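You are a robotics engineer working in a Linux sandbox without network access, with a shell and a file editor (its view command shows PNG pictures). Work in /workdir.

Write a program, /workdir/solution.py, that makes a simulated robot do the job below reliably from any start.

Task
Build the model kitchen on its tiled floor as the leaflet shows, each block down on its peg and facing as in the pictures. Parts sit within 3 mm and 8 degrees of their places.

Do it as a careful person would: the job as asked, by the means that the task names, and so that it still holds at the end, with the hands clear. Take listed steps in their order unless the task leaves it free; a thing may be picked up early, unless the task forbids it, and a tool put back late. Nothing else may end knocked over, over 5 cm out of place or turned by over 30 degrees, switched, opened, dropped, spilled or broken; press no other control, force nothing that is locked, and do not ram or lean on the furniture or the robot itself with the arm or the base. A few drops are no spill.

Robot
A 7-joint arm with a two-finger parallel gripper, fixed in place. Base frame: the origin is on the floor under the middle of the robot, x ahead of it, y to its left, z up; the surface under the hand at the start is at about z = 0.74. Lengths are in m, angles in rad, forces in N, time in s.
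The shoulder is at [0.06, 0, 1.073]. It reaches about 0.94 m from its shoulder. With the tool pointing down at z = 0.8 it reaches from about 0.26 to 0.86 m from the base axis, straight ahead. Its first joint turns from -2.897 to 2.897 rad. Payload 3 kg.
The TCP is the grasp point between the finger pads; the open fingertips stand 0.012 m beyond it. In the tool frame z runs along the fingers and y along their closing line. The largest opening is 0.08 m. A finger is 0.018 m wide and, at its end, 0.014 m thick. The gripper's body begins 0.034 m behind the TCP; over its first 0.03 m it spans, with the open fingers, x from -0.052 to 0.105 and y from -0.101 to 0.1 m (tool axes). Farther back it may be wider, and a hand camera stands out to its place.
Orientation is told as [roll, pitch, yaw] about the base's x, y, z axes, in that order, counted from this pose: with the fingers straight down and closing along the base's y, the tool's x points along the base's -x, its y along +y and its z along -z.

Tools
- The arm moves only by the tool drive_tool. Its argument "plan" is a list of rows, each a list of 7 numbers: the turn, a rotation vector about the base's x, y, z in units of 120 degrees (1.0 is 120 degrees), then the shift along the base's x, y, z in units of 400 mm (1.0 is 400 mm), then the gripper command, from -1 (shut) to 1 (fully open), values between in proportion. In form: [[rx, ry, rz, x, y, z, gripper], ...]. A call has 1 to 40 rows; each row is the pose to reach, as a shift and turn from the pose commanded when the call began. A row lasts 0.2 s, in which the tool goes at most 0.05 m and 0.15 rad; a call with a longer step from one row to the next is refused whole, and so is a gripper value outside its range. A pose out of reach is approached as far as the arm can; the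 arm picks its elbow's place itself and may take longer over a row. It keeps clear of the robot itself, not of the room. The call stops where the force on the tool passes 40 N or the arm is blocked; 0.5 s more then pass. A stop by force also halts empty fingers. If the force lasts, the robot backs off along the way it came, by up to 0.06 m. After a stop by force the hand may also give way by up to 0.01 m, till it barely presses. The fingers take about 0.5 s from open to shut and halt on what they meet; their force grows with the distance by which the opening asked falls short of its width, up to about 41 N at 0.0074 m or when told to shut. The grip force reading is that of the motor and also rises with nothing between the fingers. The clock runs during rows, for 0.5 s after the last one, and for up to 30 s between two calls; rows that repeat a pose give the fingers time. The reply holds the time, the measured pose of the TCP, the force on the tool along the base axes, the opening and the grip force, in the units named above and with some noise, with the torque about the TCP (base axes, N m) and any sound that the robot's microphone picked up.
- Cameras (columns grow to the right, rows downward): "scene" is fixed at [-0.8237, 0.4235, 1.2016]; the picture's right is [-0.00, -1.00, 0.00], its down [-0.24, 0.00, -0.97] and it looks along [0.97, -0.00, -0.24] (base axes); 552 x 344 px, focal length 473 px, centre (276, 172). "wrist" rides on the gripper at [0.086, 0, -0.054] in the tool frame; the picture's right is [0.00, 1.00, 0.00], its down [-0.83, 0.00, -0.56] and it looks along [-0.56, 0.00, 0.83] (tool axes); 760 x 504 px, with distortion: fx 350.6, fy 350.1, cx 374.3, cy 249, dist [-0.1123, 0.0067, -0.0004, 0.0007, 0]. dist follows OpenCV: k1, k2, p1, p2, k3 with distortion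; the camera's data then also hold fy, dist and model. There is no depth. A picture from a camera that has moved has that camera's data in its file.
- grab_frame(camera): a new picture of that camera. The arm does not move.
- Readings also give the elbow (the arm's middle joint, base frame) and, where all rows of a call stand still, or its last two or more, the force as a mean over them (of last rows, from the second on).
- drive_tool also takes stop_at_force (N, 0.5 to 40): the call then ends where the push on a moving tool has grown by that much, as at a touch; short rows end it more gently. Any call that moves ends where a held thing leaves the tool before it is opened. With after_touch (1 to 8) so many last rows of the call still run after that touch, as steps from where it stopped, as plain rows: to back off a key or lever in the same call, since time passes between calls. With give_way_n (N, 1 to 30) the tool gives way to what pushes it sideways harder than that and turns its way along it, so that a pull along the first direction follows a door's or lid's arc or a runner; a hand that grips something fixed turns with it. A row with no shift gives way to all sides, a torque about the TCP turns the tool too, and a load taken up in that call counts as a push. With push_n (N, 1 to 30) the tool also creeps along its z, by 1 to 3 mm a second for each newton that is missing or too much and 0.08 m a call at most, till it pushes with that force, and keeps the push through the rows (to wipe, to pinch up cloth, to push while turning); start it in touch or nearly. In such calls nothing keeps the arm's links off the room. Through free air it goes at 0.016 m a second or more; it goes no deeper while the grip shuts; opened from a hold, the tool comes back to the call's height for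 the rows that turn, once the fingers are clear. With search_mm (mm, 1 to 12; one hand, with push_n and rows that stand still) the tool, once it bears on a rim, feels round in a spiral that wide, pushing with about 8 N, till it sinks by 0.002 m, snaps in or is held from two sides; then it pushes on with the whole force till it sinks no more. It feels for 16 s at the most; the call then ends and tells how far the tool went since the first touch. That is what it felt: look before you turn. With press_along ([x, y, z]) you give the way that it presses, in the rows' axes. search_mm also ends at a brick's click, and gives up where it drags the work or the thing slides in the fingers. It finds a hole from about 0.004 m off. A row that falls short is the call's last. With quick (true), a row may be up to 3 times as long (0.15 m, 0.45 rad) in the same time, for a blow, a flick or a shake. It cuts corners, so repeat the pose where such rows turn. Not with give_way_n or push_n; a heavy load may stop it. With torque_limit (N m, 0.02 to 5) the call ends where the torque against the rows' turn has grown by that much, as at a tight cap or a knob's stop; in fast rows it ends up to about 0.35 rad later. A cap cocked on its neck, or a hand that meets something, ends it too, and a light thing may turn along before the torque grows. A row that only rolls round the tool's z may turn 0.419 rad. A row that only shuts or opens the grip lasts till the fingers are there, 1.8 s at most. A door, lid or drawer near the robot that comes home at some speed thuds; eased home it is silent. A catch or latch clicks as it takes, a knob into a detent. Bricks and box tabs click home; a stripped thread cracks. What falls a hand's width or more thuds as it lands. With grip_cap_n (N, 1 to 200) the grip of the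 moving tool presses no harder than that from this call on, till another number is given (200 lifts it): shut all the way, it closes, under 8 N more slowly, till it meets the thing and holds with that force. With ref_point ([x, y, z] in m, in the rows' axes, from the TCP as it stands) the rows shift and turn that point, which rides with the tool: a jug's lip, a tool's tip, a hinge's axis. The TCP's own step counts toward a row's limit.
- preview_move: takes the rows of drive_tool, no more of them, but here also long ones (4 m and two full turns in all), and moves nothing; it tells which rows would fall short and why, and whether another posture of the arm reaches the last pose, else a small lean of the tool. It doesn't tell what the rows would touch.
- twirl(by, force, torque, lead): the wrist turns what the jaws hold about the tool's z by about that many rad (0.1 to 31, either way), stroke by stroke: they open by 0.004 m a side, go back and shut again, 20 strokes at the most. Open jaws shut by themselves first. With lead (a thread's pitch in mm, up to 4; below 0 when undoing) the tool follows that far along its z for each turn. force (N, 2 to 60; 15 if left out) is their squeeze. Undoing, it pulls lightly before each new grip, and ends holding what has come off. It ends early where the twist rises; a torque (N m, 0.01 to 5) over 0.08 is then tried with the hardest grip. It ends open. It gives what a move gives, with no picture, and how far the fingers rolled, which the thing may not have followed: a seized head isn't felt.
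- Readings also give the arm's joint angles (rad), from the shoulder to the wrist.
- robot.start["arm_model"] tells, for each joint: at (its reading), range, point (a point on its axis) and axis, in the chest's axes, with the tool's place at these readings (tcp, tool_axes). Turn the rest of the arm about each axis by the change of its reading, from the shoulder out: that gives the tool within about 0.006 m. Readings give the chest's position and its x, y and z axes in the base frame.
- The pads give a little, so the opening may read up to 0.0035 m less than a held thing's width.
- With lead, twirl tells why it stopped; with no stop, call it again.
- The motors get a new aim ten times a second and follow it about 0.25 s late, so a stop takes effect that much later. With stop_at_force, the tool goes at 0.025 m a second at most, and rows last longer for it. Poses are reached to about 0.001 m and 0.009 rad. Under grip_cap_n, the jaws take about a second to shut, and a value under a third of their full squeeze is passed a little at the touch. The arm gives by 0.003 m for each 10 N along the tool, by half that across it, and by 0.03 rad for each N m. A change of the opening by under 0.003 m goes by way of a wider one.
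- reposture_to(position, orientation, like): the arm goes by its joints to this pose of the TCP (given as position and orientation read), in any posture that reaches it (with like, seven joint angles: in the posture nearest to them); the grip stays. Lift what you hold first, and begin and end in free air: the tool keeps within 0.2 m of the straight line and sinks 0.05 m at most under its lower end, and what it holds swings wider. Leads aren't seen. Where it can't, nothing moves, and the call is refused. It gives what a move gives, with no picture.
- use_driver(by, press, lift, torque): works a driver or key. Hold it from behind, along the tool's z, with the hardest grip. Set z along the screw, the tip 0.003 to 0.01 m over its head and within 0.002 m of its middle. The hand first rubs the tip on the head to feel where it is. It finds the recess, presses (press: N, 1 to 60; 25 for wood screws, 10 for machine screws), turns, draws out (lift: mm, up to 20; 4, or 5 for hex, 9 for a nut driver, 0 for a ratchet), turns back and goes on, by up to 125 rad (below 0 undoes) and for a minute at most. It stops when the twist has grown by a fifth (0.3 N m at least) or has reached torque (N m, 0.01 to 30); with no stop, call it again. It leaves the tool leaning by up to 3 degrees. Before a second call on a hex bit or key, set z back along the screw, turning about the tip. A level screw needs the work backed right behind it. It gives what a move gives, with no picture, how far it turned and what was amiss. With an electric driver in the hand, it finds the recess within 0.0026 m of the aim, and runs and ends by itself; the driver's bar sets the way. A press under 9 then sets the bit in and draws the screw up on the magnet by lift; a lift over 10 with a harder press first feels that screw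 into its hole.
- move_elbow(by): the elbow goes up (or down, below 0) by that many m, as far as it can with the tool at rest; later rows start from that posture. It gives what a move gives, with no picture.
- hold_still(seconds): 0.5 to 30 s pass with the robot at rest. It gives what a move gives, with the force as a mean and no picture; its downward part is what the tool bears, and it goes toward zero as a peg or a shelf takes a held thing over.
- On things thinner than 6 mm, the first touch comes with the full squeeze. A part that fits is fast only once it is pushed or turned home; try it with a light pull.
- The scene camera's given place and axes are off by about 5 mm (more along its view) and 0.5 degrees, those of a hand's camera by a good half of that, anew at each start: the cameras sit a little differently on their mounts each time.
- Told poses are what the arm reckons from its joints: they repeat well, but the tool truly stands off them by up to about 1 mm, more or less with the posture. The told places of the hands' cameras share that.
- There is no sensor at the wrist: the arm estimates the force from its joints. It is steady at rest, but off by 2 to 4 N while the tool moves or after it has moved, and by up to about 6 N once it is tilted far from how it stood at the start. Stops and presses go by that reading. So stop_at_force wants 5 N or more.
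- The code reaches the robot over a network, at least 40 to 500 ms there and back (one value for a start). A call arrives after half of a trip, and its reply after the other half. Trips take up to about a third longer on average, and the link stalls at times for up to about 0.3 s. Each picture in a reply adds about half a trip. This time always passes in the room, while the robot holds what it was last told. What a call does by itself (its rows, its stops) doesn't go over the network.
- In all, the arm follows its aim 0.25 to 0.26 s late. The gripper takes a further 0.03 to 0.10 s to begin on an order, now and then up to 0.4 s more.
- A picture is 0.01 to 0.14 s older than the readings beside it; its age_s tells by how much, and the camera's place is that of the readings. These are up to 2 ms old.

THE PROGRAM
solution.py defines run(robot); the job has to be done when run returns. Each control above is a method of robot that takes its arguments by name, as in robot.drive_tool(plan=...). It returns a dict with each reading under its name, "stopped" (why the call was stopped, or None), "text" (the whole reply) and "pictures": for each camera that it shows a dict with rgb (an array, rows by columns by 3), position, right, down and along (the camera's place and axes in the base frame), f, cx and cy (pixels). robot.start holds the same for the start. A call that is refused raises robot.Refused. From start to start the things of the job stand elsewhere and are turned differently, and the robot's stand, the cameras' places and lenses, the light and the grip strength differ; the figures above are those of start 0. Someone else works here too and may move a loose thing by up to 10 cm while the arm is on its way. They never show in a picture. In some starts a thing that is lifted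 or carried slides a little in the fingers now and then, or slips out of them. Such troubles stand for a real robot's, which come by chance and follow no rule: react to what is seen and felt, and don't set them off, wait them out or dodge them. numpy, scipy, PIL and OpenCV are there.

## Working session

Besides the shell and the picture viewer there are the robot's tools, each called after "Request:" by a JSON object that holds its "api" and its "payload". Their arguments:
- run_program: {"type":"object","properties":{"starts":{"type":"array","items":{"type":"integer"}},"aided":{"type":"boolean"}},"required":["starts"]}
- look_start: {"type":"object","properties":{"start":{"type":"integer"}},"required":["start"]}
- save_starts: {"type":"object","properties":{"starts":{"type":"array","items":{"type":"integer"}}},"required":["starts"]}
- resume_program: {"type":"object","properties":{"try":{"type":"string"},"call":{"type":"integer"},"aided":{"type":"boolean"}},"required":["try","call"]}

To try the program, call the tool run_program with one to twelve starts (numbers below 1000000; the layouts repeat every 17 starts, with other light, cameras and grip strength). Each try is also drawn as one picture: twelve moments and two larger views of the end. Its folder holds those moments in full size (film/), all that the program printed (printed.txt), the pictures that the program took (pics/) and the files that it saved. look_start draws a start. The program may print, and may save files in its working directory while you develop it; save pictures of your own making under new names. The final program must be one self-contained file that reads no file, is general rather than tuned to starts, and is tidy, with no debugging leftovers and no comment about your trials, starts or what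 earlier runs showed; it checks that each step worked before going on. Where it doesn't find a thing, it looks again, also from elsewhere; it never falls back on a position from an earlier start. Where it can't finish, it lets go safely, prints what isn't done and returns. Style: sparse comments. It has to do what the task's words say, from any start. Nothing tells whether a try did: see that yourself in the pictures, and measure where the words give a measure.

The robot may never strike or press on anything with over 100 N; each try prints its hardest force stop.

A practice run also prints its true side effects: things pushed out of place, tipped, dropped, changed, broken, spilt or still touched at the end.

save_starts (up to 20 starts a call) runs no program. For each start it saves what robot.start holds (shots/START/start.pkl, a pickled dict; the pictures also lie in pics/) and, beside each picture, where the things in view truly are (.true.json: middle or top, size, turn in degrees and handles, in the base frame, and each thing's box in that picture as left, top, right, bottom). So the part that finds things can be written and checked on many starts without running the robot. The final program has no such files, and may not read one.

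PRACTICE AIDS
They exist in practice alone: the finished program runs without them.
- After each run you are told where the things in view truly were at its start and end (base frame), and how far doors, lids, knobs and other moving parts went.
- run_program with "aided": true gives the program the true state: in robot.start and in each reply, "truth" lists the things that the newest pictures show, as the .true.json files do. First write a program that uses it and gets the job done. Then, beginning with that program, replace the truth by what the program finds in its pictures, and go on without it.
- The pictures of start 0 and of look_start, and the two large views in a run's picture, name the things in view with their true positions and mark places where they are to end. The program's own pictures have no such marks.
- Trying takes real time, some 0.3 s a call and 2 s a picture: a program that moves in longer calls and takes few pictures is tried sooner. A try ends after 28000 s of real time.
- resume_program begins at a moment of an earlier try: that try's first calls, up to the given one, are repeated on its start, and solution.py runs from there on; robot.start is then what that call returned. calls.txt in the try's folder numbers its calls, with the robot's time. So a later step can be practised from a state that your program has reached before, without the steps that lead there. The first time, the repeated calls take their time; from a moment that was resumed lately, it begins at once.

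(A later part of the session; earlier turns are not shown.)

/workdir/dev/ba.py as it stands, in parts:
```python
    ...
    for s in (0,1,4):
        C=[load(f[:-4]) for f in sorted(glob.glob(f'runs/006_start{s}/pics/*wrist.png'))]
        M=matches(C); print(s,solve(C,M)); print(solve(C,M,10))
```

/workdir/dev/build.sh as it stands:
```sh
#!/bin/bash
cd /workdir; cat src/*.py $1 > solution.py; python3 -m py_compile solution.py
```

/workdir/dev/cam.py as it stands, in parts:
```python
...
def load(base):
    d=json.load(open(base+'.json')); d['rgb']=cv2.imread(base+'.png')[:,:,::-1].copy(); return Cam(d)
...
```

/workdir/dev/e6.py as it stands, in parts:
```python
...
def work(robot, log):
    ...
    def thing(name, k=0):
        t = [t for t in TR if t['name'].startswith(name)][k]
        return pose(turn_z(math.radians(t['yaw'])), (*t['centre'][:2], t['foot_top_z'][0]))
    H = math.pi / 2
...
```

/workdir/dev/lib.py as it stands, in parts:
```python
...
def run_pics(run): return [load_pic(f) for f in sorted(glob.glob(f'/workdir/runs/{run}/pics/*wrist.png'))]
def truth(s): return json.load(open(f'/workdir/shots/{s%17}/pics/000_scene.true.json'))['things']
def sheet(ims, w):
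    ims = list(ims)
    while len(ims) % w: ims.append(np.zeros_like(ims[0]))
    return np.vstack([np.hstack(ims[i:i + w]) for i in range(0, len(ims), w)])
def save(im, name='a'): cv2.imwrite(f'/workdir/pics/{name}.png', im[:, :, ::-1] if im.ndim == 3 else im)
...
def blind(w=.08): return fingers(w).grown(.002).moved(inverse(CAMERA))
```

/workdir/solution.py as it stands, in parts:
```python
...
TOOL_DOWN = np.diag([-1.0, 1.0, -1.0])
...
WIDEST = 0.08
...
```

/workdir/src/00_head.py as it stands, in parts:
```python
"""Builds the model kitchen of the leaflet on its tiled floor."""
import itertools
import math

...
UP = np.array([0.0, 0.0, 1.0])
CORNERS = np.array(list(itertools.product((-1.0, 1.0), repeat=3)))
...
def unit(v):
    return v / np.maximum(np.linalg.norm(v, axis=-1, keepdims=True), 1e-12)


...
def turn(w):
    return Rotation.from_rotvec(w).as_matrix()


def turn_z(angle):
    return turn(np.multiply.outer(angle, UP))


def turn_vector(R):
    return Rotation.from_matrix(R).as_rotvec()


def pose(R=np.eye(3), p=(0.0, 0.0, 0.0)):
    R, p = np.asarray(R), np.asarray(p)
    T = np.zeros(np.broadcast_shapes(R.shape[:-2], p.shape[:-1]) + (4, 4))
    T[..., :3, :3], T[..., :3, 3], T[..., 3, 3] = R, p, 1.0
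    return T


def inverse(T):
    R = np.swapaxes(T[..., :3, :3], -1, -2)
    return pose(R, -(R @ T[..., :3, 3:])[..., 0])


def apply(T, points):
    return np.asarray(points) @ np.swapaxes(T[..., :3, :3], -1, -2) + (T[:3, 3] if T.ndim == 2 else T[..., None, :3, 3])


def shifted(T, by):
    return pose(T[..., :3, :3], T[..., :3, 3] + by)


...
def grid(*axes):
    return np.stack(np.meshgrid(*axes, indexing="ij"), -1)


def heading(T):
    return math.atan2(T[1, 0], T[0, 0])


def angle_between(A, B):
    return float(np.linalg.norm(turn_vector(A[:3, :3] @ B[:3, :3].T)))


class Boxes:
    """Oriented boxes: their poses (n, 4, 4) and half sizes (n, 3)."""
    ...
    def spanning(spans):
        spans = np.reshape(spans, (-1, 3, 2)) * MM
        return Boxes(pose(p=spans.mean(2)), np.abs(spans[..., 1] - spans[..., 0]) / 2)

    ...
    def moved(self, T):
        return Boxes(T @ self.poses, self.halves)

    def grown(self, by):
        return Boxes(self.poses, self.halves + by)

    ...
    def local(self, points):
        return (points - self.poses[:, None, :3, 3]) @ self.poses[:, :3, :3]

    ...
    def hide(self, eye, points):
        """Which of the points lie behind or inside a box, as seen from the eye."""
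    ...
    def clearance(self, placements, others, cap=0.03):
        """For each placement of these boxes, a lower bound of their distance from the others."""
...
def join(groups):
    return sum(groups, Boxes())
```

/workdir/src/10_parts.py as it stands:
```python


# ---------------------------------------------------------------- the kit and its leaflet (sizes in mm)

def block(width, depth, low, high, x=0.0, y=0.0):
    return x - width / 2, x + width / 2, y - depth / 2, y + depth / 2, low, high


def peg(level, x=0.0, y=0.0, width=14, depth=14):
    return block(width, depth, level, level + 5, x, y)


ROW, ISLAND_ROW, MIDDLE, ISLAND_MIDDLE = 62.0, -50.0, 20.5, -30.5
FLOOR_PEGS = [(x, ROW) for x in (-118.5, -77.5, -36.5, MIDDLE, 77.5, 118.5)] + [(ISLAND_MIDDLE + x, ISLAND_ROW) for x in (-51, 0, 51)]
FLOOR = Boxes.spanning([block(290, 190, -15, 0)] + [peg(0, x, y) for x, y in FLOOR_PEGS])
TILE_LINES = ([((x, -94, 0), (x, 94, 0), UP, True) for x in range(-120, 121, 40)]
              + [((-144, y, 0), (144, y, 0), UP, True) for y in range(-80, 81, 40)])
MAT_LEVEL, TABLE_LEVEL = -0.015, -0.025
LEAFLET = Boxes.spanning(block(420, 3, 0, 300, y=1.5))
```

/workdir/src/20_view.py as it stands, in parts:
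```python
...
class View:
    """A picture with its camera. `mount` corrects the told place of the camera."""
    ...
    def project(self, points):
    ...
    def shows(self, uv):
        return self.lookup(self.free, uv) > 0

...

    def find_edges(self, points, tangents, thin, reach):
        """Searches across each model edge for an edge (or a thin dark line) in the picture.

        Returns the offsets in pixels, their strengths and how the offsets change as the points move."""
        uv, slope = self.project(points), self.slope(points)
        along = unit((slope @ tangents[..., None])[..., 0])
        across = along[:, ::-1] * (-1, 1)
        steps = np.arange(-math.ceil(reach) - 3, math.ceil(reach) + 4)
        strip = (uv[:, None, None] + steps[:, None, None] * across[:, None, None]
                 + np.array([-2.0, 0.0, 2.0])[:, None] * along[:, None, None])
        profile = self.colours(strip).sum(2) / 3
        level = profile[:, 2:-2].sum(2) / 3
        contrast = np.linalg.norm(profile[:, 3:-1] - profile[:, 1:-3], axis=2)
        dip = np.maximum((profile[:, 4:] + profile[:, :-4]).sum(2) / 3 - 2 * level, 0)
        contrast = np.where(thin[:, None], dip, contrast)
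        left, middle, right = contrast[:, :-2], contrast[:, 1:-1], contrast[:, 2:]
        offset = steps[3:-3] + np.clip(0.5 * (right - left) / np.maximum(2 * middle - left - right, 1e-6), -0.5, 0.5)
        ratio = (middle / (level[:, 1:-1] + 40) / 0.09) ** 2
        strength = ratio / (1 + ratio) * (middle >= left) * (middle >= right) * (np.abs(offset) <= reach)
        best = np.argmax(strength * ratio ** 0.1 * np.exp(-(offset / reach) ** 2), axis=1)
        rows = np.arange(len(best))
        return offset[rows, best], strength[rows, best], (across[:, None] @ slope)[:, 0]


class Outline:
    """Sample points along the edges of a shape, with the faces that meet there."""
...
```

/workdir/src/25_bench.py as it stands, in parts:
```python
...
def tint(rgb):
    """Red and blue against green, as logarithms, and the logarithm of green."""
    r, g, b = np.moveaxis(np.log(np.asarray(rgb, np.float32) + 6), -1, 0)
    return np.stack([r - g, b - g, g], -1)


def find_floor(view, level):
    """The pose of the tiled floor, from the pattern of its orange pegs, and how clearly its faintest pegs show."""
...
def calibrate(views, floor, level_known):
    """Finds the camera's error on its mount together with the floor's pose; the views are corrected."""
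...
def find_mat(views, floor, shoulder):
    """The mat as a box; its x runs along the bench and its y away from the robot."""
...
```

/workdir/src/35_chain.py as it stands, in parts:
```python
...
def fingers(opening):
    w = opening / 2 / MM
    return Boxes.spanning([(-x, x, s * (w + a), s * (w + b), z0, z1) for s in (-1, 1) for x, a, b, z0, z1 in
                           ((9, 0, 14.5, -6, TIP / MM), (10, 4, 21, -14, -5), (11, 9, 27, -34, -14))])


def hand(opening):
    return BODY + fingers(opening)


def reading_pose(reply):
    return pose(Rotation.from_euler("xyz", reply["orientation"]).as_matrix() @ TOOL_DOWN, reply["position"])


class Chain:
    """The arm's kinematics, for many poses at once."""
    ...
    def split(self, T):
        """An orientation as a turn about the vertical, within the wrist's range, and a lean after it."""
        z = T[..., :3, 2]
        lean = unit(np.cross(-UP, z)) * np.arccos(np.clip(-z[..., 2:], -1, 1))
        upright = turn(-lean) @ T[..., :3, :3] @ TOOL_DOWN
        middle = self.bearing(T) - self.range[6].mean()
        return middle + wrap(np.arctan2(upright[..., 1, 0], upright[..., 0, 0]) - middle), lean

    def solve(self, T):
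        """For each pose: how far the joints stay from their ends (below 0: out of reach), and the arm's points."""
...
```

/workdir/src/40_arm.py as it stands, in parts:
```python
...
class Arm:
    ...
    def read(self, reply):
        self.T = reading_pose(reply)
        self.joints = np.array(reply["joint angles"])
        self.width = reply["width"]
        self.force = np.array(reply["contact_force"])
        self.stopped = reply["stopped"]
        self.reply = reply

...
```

```bash
cd /workdir; cat > /tmp/a.py <<'E'
import sys; sys.path.insert(0,'dev')
from lib import *
D={'wide':(72,40,52),'hob ':(72,40,9),'spla':(72,14,34),'cook':(58,22,36),'low ':(40,40,33),'doub':(40,40,70),'coff':(40,40,70),'top ':(40,40,44),'tall l':(40,40,147),'tall f':(40,40,147),'isla':(50,46,51)}
COL={'wide':(255,255,0),'low ':(255,255,0),'top ':(255,255,0),'tall l':(255,255,0),'hob ':(255,255,255),'spla':(0,255,0),'cook':(0,255,255),'doub':(255,0,255),'coff':(90,90,90),'tall f':(60,60,255),'isla':(255,0,0),'wood':(255,128,0),'mat':(0,130,0),'plate':(150,150,255)}
ims=[]
for s in (0,1,2,5,7,8):
    V=[View(p,blind=blind()) for p in run_pics(f'006_start{s}')[1:]]
    F,q=find_floor(V[9],.765); F,m=calibrate(V[:3]+[V[9]],F,True)
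    for v in V: v.T=v.told@m
    B=[]
    for t in truth(s)[1:]:
        k=[k for k in D if t['name'].startswith(k)][0]
        if t['tilt']==0: B.append((k,Boxes.spanning(block(*D[k][:2],0,D[k][2])).moved(pose(turn_z(np.radians(t['yaw'])),(*t['centre'][:2],t['foot_top_z'][0])))))
    allb=join(b for _,b in B); S={}
    def add(k,pts):
        for v in V:
            uv=v.project(pts); ok=v.shows(uv)&~allb.grown(-.0005).hide(v.eye,pts)&(np.linalg.norm(pts-v.eye,axis=1)<.5)
            if ok.any(): S.setdefault(k,[]).append(tint(cv2.blur(v.rgb,(3,3))[tuple(np.rint(uv[ok]).astype(int).T[::-1])]))
    for k,b in B:
        P=[]
        for a in range(3):
            for sg in(-1,1):
                for u,w in ((-.6,-.6),(.6,.6),(-.6,.6),(.6,-.6)):
                    p=np.zeros(3);p[a]=sg;p[(a+1)%3]=u;p[(a+2)%3]=w
                    if not(a==2 and sg<0) and not (a==1 and sg<0): P.append(p*b.halves[0])
        add(k,apply(b.poses[0],np.array(P)))
    r=np.random.default_rng(0)
    add('plate',apply(F,np.c_[r.uniform(-.13,.13,40),r.uniform(-.03,.03,40),np.zeros(40)]))
    add('wood',apply(F,np.c_[r.uniform(-.5,.5,60),r.uniform(-.155,-.135,60),np.full(60,-.025)]))
    add('mat',apply(F,np.c_[r.uniform(-.14,.14,30),r.uniform(-.115,-.108,30),np.full(30,-.015)]))
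    S={k:np.vstack(x) for k,x in S.items()}; ref=np.median(S['plate'],0); print(s,ref,{k:np.round(np.median(x,0)-ref,2).tolist() for k,x in S.items()} if s in (0,7) else np.median(S['wood'],0)-ref)
    im=np.zeros((400,540,3),np.uint8)
    for k,x in S.items():
        for a,b,l in x-ref:
            cv2.circle(im,(int(200+a*250),int(150-b*250)),0,COL[k],-1)
            cv2.circle(im,(int(440+(a-b)*130),int(120-l*120)),0,COL[k],-1)
    ims.append(im)
save(sheet(ims,3))
E
python3 /tmp/a.py
```

```text
0 [ 0.1142 -0.1551  5.0434] {'wide': [-0.029999999329447746, -0.07000000029802322, -0.029999999329447746], 'spla': [-0.07000000029802322, -0.7900000214576721, -0.3700000047683716], 'cook': [-0.05000000074505806, -0.0, -0.019999999552965164], 'doub': [0.019999999552965164, -0.029999999329447746, -0.3400000035762787], 'top ': [-0.029999999329447746, -0.07000000029802322, 0.0], 'tall l': [-0.019999999552965164, -0.05999999865889549, -0.20999999344348907], 'low ': [-0.029999999329447746, -0.07000000029802322, -0.03999999910593033], 'coff': [-0.03999999910593033, 0.009999999776482582, -0.9399999976158142], 'tall f': [-0.18000000715255737, 0.12999999523162842, -0.4399999976158142], 'plate': [0.0, 0.0, 0.0], 'wood': [0.09000000357627869, -0.18000000715255737, -0.019999999552965164], 'mat': [-0.36000001430511475, -0.15000000596046448, -0.38999998569488525]}
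1 [ 0.0937 -0.1121  4.7791] [ 0.0886 -0.1916 -0.0255]
2 [ 0.0351 -0.1044  4.7707] [ 0.0984 -0.1914 -0.0522]
5 [ 0.1188 -0.1856  4.8903] [ 0.0902 -0.1927 -0.0075]
7 [ 0.0998 -0.126   5.0689] {'wide': [-0.029999999329447746, -0.07999999821186066, -0.14000000059604645], 'hob ': [-0.05000000074505806, -0.029999999329447746, -0.3100000023841858], 'cook': [-0.07000000029802322, -0.009999999776482582, -0.25999999046325684], 'low ': [-0.029999999329447746, -0.07999999821186066, -0.20000000298023224], 'top ': [-0.03999999910593033, -0.09000000357627869, -0.10000000149011612], 'tall l': [-0.009999999776482582, -0.07000000029802322, -0.23000000417232513], 'coff': [-0.03999999910593033, 0.029999999329447746, -1.0399999618530273], 'tall f': [-0.20000000298023224, 0.11999999731779099, -0.36000001430511475], 'isla': [0.019999999552965164, -0.03999999910593033, -0.6800000071525574], 'plate': [0.0, 0.0, 0.0], 'wood': [0.09000000357627869, -0.1899999976158142, -0.009999999776482582], 'mat': [-0.36000001430511475, -0.15000000596046448, -0.4099999964237213]}
8 [ 0.0825 -0.1466  5.0999] [ 0.0899 -0.1878 -0.05  ]
```

View /workdir/pics/a.png

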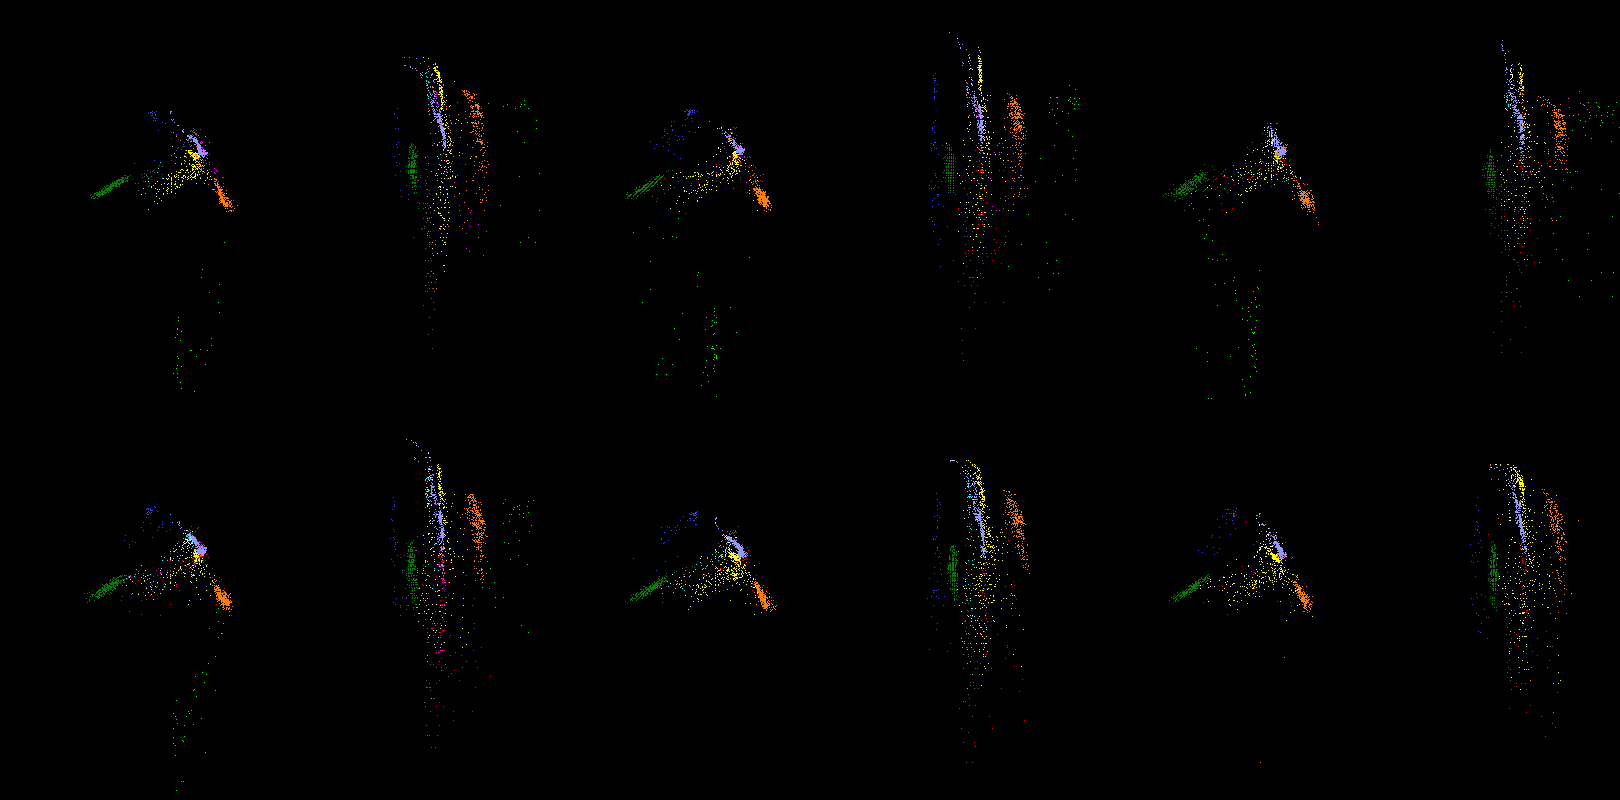

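```bash
cd /workdir; python3 - <<'E'
s=open('/workdir/src/00_head.py').read()
s=s.replace('import itertools\n','import functools\nimport itertools\n')
open('/workdir/src/00_head.py','w').write(s)
s=open('/workdir/src/20_view.py').read()
s=s.replace('''    def find_edges(''','''    @functools.cached_property
    def edge_map(self):
        """At half size, for six directions: how near each pixel is to an edge that runs that way."""
        image = cv2.GaussianBlur(self.rgb.astype(np.float32), (0, 0), 1.1)
        image = np.log(image + 30)
        dx, dy = cv2.Sobel(image, -1, 1, 0), cv2.Sobel(image, -1, 0, 1)
        xx, yy, xy = (dx * dx).sum(2), (dy * dy).sum(2), (dx * dy).sum(2)
        power, angle = xx + yy, 0.5 * np.arctan2(2 * xy, xx - yy)
        crest = cv2.Canny(*(np.int16(1000 * np.sqrt(power) * f(angle)) for f in (np.cos, np.sin)), 60, 110, L2gradient=True)
        strength = 255 * power / (power + 0.035) * (crest > 0) * self.free
        layers = []
        for k in range(6):
            layer = np.uint8(strength * (np.abs(np.sin(angle - k * math.pi / 6)) > 0.92))
            for radius in range(7):
                shape = cv2.getStructuringElement(cv2.MORPH_CROSS if radius % 2 else cv2.MORPH_RECT, (3, 3))
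                layer = np.maximum(layer, cv2.subtract(cv2.dilate(layer, shape), 30))
            layers.append(np.where(self.free, np.maximum(layer, 1), 0)[::2, ::2])
        return np.pad(np.array(layers), ((0, 0), (1, 1), (1, 1)))

    def find_edges(''')
s+='''

BOX_EDGES = np.array([(i, j) for i, j in itertools.combinations(range(8), 2) if np.abs(CORNERS[i] - CORNERS[j]).sum() == 2])
EDGE_MIDDLES = CORNERS[BOX_EDGES].mean(1)


def rough_score(half, poses, views):
    """For many poses of a box: how much of its edges lies near edges in the pictures."""
    if len(poses) > 3000:
        return np.concatenate([rough_score(half, poses[i:i + 3000], views) for i in range(0, len(poses), 3000)])
    points = apply(poses, np.vstack([CORNERS, EDGE_MIDDLES]) * half)
    found, expected = np.zeros(len(poses)), np.full(len(poses), 30.0)
    for view in views:
        eye = ((view.eye - poses[:, None, :3, 3]) @ poses[:, :3, :3]).astype(np.float32)
        faces = ((eye * np.float32(EDGE_MIDDLES) > half) @ np.ones(3, np.float32))
        uv = np.float32(view.project(points) / 2 + 1.5)
        first, middle, last = uv[:, BOX_EDGES[:, 0]], uv[:, 8:], uv[:, BOX_EDGES[:, 1]]
        du, dv = np.moveaxis(last - first, -1, 0)
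        weight = np.minimum(np.hypot(du, dv), 45) * np.float32([0, 1, 0.5])[faces.astype(int)]
        layer = np.rint(np.arctan2(dv, du) * (6 / math.pi) + 12).astype(np.int32) % 6
        _, rows, columns = view.edge_map.shape
        for at in (0.75 * first + 0.25 * middle, 0.25 * first + 0.75 * middle, 0.25 * last + 0.75 * middle, 0.75 * last + 0.25 * middle):
            u, v = np.clip(at[..., 0], 0, columns - 1).astype(np.int32), np.clip(at[..., 1], 0, rows - 1).astype(np.int32)
            near = view.edge_map.take((layer * rows + v) * columns + u)
            found += (weight * near).sum(1) / 255
            expected += (weight * (near > 0)).sum(1)
    return found / expected


def climb(half, poses, views, spread, rounds=7, tries=40):
    """Moves each pose of a box to where its rough score is higher, by random steps that shrink."""
    random = np.random.default_rng(0)
    for k in range(rounds):
        steps = random.normal(size=(len(poses), tries, 6)) * spread * 0.76 ** k * (random.random((len(poses), tries, 6)) < 0.6)
        steps[:, 0] = 0
        pivots = apply(poses, random.uniform(-1, 1, (tries, 3)) * half)
        R = turn(steps[..., 3:].reshape(-1, 3)).reshape(len(poses), tries, 3, 3)
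        moved = pose(R, pivots + steps[..., :3] - (R @ pivots[..., None])[..., 0]) @ poses[:, None]
        scores = rough_score(half, moved.reshape(-1, 4, 4), views).reshape(len(poses), tries)
        poses = moved[np.arange(len(poses)), scores.argmax(1)]
    return poses, scores.max(1)
'''
open('/workdir/src/20_view.py','w').write(s)
s=open('/workdir/src/25_bench.py').read()
s+='''

def find_leaflet(views, mat):
    """The leaflet, which leans back behind the mat, as a box; and how well the pictures bear it out."""
    places = grid(np.arange(-0.3, 0.3, 0.006), np.arange(0.1, 0.32, 0.005), [0.002]).reshape(-1, 3)
    poses = mat.poses[0] @ pose(turn([-math.pi / 6, 0, 0]), places) @ LEAFLET.poses[0]
    best = np.argsort(-rough_score(LEAFLET.halves[0], poses, views))[:8]
    poses, scores = climb(LEAFLET.halves[0], poses[best], views, np.array([0.004, 0.004, 0.002, 0.015, 0.015, 0.015]))
    return Boxes(poses[scores.argmax()], LEAFLET.halves), scores.max()
'''
open('/workdir/src/25_bench.py','w').write(s)
E
cat > /tmp/a.py <<'E'
import sys; sys.path.insert(0,'dev')
from lib import *
ims=[]
for s in (0,1,2,4,5,6,7,8):
    V=[View(p,blind=blind()) for p in run_pics(f'006_start{s}')[1:]]
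    F,q=find_floor(V[9],.765); F,m=calibrate(V[:3]+[V[9]],F,True)
    for v in V: v.T=v.told@m
    mat=find_mat(V[:3]+[V[9]],F,np.array([.06,0,1]))
    t=time.time(); V[8].edge_map; t1=time.time()-t
    L,q=find_leaflet([V[8],V[1]],mat); t2=time.time()-t
    R=inverse(mat.poses[0])@L.poses[0]@inverse(LEAFLET.poses[0])
    print(s,round(q,2),R[:3,3],np.degrees(turn_vector(R[:3,:3])),round(t1,2),round(t2,2))
    im=V[8].rgb.copy()
    for p in V[8].project(Outline(L,.01).points): cv2.circle(im,(int(p[0]+.5),int(p[1]+.5)),1,(255,0,0),-1)
    ims.append(cv2.resize(im[::-1,::-1],(532,353),interpolation=cv2.INTER_AREA))
e=V[4].edge_map.max(0); ims.append(cv2.resize(np.dstack([e]*3)[::-1,::-1],(532,353)))
save(sheet(ims,3))
E
python3 /tmp/a.py
```

```text
0 0.9 [-0.0004  0.2133  0.0043] [-30.6342   0.1273  -0.101 ] 0.1 0.22
1 0.89 [0.0002 0.2218 0.0037] [-29.8847  -0.6208  -0.3143] 0.07 0.2
2 0.88 [0.0094 0.2007 0.0015] [-29.9935  -0.859    2.6912] 0.08 0.21
4 0.84 [ 0.0049  0.2202 -0.0007] [-28.9128   0.0839   0.8464] 0.07 0.2
5 0.91 [-0.0071  0.2105  0.0025] [-30.3494  -0.7454   0.0648] 0.08 0.2
6 0.84 [-0.0179  0.2116  0.0007] [-29.5296  -0.83     0.2388] 0.08 0.2
7 0.9 [-0.0208  0.1889  0.0009] [-29.8944  -0.5224   0.3661] 0.08 0.2
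8 0.87 [-0.0723  0.1869  0.0015] [-29.9889  -0.2727   0.1898] 0.08 0.2
```

View /workdir/pics/a.png

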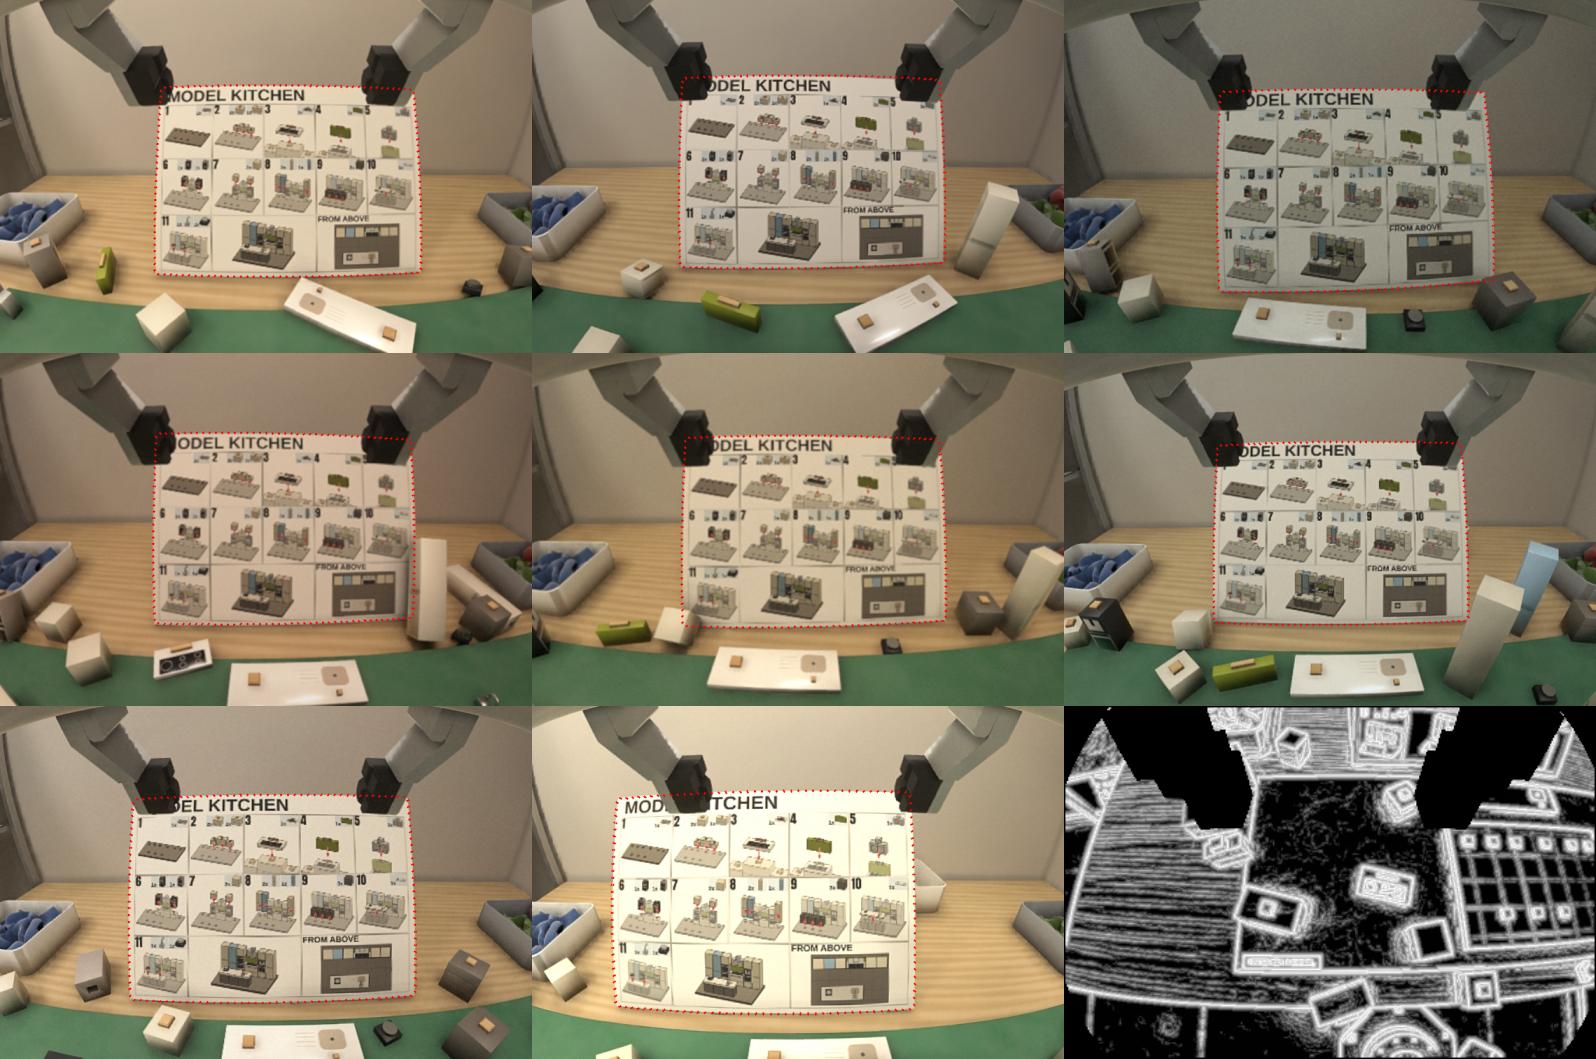

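```bash
cd /workdir; cat > src/40_arm.py <<'E'


def between(A, B, step, angle):
    """Poses from A (left out) straight to B."""
    shift, w = B[:3, 3] - A[:3, 3], turn_vector(B[:3, :3] @ A[:3, :3].T)
    n = max(1, math.ceil(max(np.linalg.norm(shift) / step, np.linalg.norm(w) / angle)))
    f = np.arange(1, n + 1)[:, None] / n
    return pose(turn(f * w) @ A[:3, :3], A[:3, 3] + f * shift)


def upper_hull(values):
    x = np.arange(len(values))
    for i, j in itertools.combinations(x, 2):
        values = np.where((x > i) & (x < j), np.maximum(values, np.interp(x, (i, j), values[[i, j]])), values)
    return values


class Arm:
    """Moves the tool in the frame in which the hand's camera is told, which differs a little from the readings'."""

    def __init__(self, robot):
        self.robot, self.chain = robot, Chain(robot.start)
        self.grip, self.offset, self.mount = WIDEST, np.zeros(3), np.eye(4)
        self.read(robot.start)
        self.camera = inverse(self.T) @ View(robot.start["pictures"]["wrist"]).told

    def read(self, reply):
        self.T = shifted(reading_pose(reply), self.offset)
        self.width, self.stopped = reply["width"], reply["stopped"]

    def rows(self, poses):
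        turns = turn_vector(poses[:, :3, :3] @ self.T[:3, :3].T) / math.radians(120)
        grip = np.full(len(poses), np.clip(2 * self.grip / WIDEST - 1, -1, 1))
        return np.column_stack([turns, (poses[:, :3, 3] - self.T[:3, 3]) / 0.4, grip]).tolist()

    def follow(self, path, step=0.04, **options):
        """Goes straight from pose to pose; False if the arm was stopped on the way or fell short."""
        path = [self.T] + list(path)
        todo = np.concatenate([between(A, B, step, min(0.12, 4 * step)) for A, B in zip(path, path[1:])])
        while len(todo):
            turned = np.linalg.norm(turn_vector(todo[:40, :3, :3] @ self.T[:3, :3].T), axis=1) > 2.8
            n = int(np.argmax(turned)) if turned.any() else len(turned)
            self.read(self.robot.drive_tool(plan=self.rows(todo[:n]), **options))
            short = np.linalg.norm(self.T[:3, 3] - todo[n - 1, :3, 3]) > 0.008 or angle_between(self.T, todo[n - 1]) > 0.028
            if self.stopped or short:
                return False
            todo = todo[n:]
        return True

    def set_grip(self, opening, **options):
        self.grip = opening
        self.read(self.robot.drive_tool(plan=self.rows(self.T[None]), **options))

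    def touch(self, by, force=6):
        """Moves slowly until the tool meets something; True if it did."""
        self.follow([shifted(self.T, by)], 0.004, stop_at_force=force)
        return bool(self.stopped)

    def look(self):
        blind = fingers(self.width).moved(inverse(self.camera))
        view = View(self.robot.grab_frame(camera="wrist")["pictures"]["wrist"], self.mount, blind)
        view.reading = shifted(self.T, -self.offset)
        return view

    def adopt(self, views, mount):
        """Takes over a calibration, and finds the offset of the readings from the same views."""
        A = np.vstack([np.hstack([view.reading[:3, :3], np.eye(3)[:, :2]]) for view in views])
        x = np.linalg.lstsq(A, np.concatenate([view.told[:3, 3] - view.reading[:3, 3] for view in views]), rcond=None)[0]
        R = Rotation.from_matrix([view.reading[:3, :3].T @ view.told[:3, :3] for view in views]).mean().as_matrix()
        self.T = shifted(self.T, np.r_[x[3:], 0] - self.offset)
        self.camera, self.offset, self.mount = pose(R, x[:3]), np.r_[x[3:], 0], mount

    def aimed(self, eyes, targets, bearings):
        """Tool poses that put the camera at the eyes, with the targets in the middle of its picture."""
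        along = unit(targets - eyes)
        right = np.stack([-np.sin(bearings), np.cos(bearings), 0 * bearings], -1)
        right = unit(right - along * (along * right).sum(-1, keepdims=True))
        return pose(np.stack([right, np.cross(along, right), along], -1), eyes) @ inverse(self.camera)

    def room(self, poses, obstacles):
        """For each pose: the joints' slack, and how far the wrist and forearm stay from the obstacles."""
        slack, points = self.chain.solve(poses)
        if not len(obstacles):
            return slack, np.ones(len(poses))
        spots = np.stack([points[:, 5] + f * (points[:, 3] - points[:, 5]) for f in (0, 0.25, 0.5)], 1)
        beyond = np.maximum(np.abs(obstacles.local(spots.reshape(-1, 3))) - obstacles.halves[:, None], 0)
        return slack, np.linalg.norm(beyond, axis=2).min(0).reshape(-1, 3).min(1) - 0.08

    def arc(self, A, B):
        """Poses from A to B, turning the way that the wrist allows."""
        (yaw0, lean0), (yaw1, lean1) = self.chain.split(A), self.chain.split(B)
        turning = abs(yaw1 - yaw0) + np.linalg.norm(lean1 - lean0)
        f = np.linspace(0, 1, 2 + int(max(np.linalg.norm(B[:3, 3] - A[:3, 3]) / 0.03, turning / 0.115)))[:, None]
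        R = turn(lean0 + f * (lean1 - lean0)) @ turn_z(yaw0 + f[:, 0] * (yaw1 - yaw0)) @ TOOL_DOWN
        return pose(R, A[:3, 3] + f * (B[:3, 3] - A[:3, 3]))

    def route(self, A, B, shape, obstacles, margin=0.014):
        """The lowest clear way from A to B for a shape that rides on the tool, or None."""
        line = self.arc(A, B)
        lifts = np.r_[0:0.06:0.01, 0.06:0.4:0.02]
        lifted = shifted(line[:, None], lifts[:, None] * UP)
        gaps = shape.clearance(lifted.reshape(-1, 4, 4), obstacles, margin).reshape(len(line), -1)
        near_end = np.linalg.norm(line[:, None, :3, 3] - line[[0, -1], :3, 3], axis=2) / 0.05
        near_end = near_end + np.linalg.norm(line[:, None, :2, 0] - line[[0, -1], :2, 0], axis=2) / 0.5
        wanted = np.minimum(margin, (gaps[[0, -1], 0] + near_end * margin).min(1))
        blocked = gaps < wanted[:, None] - 0.002
        heights = np.where(blocked, lifts + np.gradient(lifts), 0).max(1)
        heights = upper_hull(line[:, 2, 3] + ndimage.maximum_filter1d(heights, 3)) - line[:, 2, 3]
        for end in (0, -1):
            if gaps[end, lifts <= heights[end]].min() < min(gaps[end, 0], 0.003) - 0.002:
                return None
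        inward = unit((self.chain.shoulder - line[:, :3, 3]) * (1, 1, 0)) * np.sin(np.linspace(0, math.pi, len(line)))[:, None]
        for rise, pull in ((0, 0), (0.05, 0), (0.1, 0), (0.05, 0.06), (0.1, -0.06), (0.12, 0.12), (0.2, 0), (0.2, -0.12)):
            path = shifted(line, (heights + rise)[:, None] * UP + pull * inward)
            slack, gap = self.room(path, obstacles)
            clear = not pull or (shape.clearance(path, obstacles, margin) >= wanted - 0.002).all()
            if clear and slack.min() >= min(0.02, *slack[[0, -1]]) > -0.02 and gap.min() > min(0, *gap[[0, -1]]) - 0.005:
                return np.concatenate([path, B[None]])
        return None
E
cat > src/60_job.py <<'E'


# ---------------------------------------------------------------- the job

class Unfinished(Exception):
    pass


class Builder:
    def __init__(self, robot):
        self.arm = Arm(robot)
        self.fixtures = Boxes()

    def obstacles(self):
        return self.fixtures

    def go(self, target):
        path = self.arm.route(self.arm.T, target, hand(self.arm.grip), self.obstacles())
        return path is not None and self.arm.follow(path)

    def look_from(self, frame, eye, target, bearing):
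        """A picture from as near to the wanted place as the arm can get."""
        arm, eye, target = self.arm, apply(frame, eye), apply(frame, target)
        pull, swing = grid(np.arange(-0.06, 0.25, 0.02), np.arange(-1.2, 1.3, 0.3)).reshape(-1, 2).T
        eyes = eye + pull[:, None] * unit((arm.chain.shoulder - eye) * (1, 1, 0))
        poses = arm.aimed(eyes, target, heading(frame) + bearing + swing)
        slack, gap = arm.room(poses, self.obstacles())
        usable = (slack > 0.1) & (gap > 0) & (hand(arm.grip).clearance(poses, self.obstacles()) > 0.025)
        for i in np.argsort(np.abs(pull) + 0.06 * np.abs(swing)):
            if usable[i] and self.go(poses[i]):
                break
        return arm.look()

    def find_bench(self):
        arm = self.arm
        level, bearing = BENCH_HEIGHT - TABLE_LEVEL, arm.chain.bearing(arm.T)
        arm.follow([shifted(arm.T, UP * max(0, level + 0.34 - arm.T[2, 3]))])
        for swing in (0, 0.5, -0.5, 1.0, -1.0, 1.5, -1.5):
            frame = pose(turn_z(bearing + swing), (*arm.chain.shoulder[:2], level))
            floor, clarity = find_floor(self.look_from(frame, (0.40, 0, 0.42), (0.49, 0, 0), 0), level)
            if clarity > 0.15:
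                break
        else:
            raise Unfinished("the tiled floor was not found")
        facing = floor @ pose(turn_z(math.pi * (floor[:3, 1] @ (floor[:3, 3] - arm.chain.shoulder) < 0)))
        views = [self.look_from(facing, eye, (0, 0, 0), bearing) for eye, bearing in
                 (((0.17, 0, 0.27), math.pi), ((-0.17, 0, 0.27), 0), ((0, -0.05, 0.28), math.pi / 2), ((0, -0.16, 0.22), math.pi / 2))]
        self.floor, mount = calibrate(views, floor, False)
        arm.adopt(views, mount)
        self.mat = find_mat(views, self.floor, arm.chain.shoulder)
        self.bench = shifted(self.mat.poses[0], 0.005 * UP)
        views.append(self.look_from(self.bench, (0, 0.0, 0.3), (0, 0.29, 0.08), math.pi / 2))
        self.leaflet, score = find_leaflet(views[3:], self.mat)
        self.fixtures = self.leaflet + self.mat + FLOOR.moved(self.floor)
        print('leaflet', score)
        views.append(self.look_from(self.bench, (0, 0.08, 0.33), (0, 0.13, 0), math.pi / 2))
        for side in (-1, 1):
            for eye, target, swing in (((0.08, 0.02, 0.3), (0.3, 0.08), 1.3), ((0.22, 0.14, 0.35), (0.24, 0.18), 0),
                                       ((0.44, 0.14, 0.35), (0.45, 0.18), 0), ((0.6, 0.0, 0.33), (0.42, 0.06), -1.2),
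                                       ((0.44, -0.17, 0.33), (0.46, 0.0), 0), ((0.22, -0.19, 0.33), (0.24, -0.02), 0)):
                views.append(self.look_from(self.bench, np.multiply(eye, (side, 1, 1)), (side * target[0], target[1], 0), math.pi / 2 - side * swing))
        self.views = views
        arm.grip = 0.0
        spot = facing @ pose(turn_z(math.pi / 2) @ TOOL_DOWN, (0, 0.005, 0.035))
        self.go(shifted(spot, 0.15 * UP))
        arm.follow([spot], stop_at_force=None) if False else arm.follow([spot])
        print(arm.touch(-0.035 * UP, 5), arm.T[2, 3] - TIP, self.floor[2, 3], arm.offset, arm.camera[:3, 3], mount[:3, 3])
        arm.follow([shifted(spot, 0.15 * UP)])
E
sed -i 's/^MAT_LEVEL, TABLE_LEVEL = .*/BENCH_HEIGHT, MAT_LEVEL, TABLE_LEVEL = 0.74, -0.015, -0.025/' src/10_parts.py
sed -i 's/^def blind.*/def blind(w=.08): return fingers(w).moved(inverse(CAMERA))/' dev/lib.py
cat > dev/e7.py <<'E'


def run(robot):
    import pickle
    b = Builder(robot); b.find_bench()
    pickle.dump(dict(floor=b.floor, mount=b.arm.mount, camera=b.arm.camera, offset=b.arm.offset, mat=b.mat.poses, math=b.mat.halves, leaflet=b.leaflet.poses, start={k: v for k, v in robot.start.items() if k != 'pictures'}), open('log.pkl', 'wb'))
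E
dev/build.sh dev/e7.py
cat > dev/fake.py <<'E'
"""a kinematic stand-in for the robot, to catch plain errors"""
import sys; sys.path.insert(0,'/workdir/dev')
from lib import *
st=pickle.load(open('/workdir/shots/0/start.pkl','rb'))
class R:
    start=st
arm=Arm(R)
A=arm.T; B=pose(turn_z(2.)@TOOL_DOWN,(.2,.6,.85))
obs=Boxes(pose(p=(.3,.45,.85)),(.02,.02,.1))
t=time.time(); p=arm.route(A,B,hand(.08),obs); print(time.time()-t,p[:,:3,3],hand(.08).clearance(p,obs))
print(arm.route(A,B,hand(.08),Boxes()).shape)
E
python3 dev/fake.py
```

```text
0.01781940460205078 [[0.3835 0.2971 1.0121]
 [0.3733 0.3139 1.0106]
 [0.3631 0.3308 1.0091]
 [0.3529 0.3476 1.0076]
 [0.3427 0.3644 1.0061]
 [0.3325 0.3812 1.0046]
 [0.3223 0.3981 1.0031]
 [0.3121 0.4149 1.0016]
 [0.3019 0.4317 1.0001]
 [0.2918 0.4486 0.9986]
 [0.2816 0.4654 0.997 ]
 [0.2714 0.4822 0.988 ]
 [0.2612 0.499  0.979 ]
 [0.251  0.5159 0.97  ]
 [0.2408 0.5327 0.946 ]
 [0.2306 0.5495 0.922 ]
 [0.2204 0.5663 0.898 ]
 [0.2102 0.5832 0.874 ]
 [0.2    0.6    0.85  ]
 [0.2    0.6    0.85  ]] [0.03   0.03   0.03   0.03   0.03   0.03   0.03   0.03   0.03   0.03   0.03   0.0257 0.0167 0.03   0.03   0.025  0.0233 0.0221 0.03   0.03  ]
(20, 4, 4)
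```

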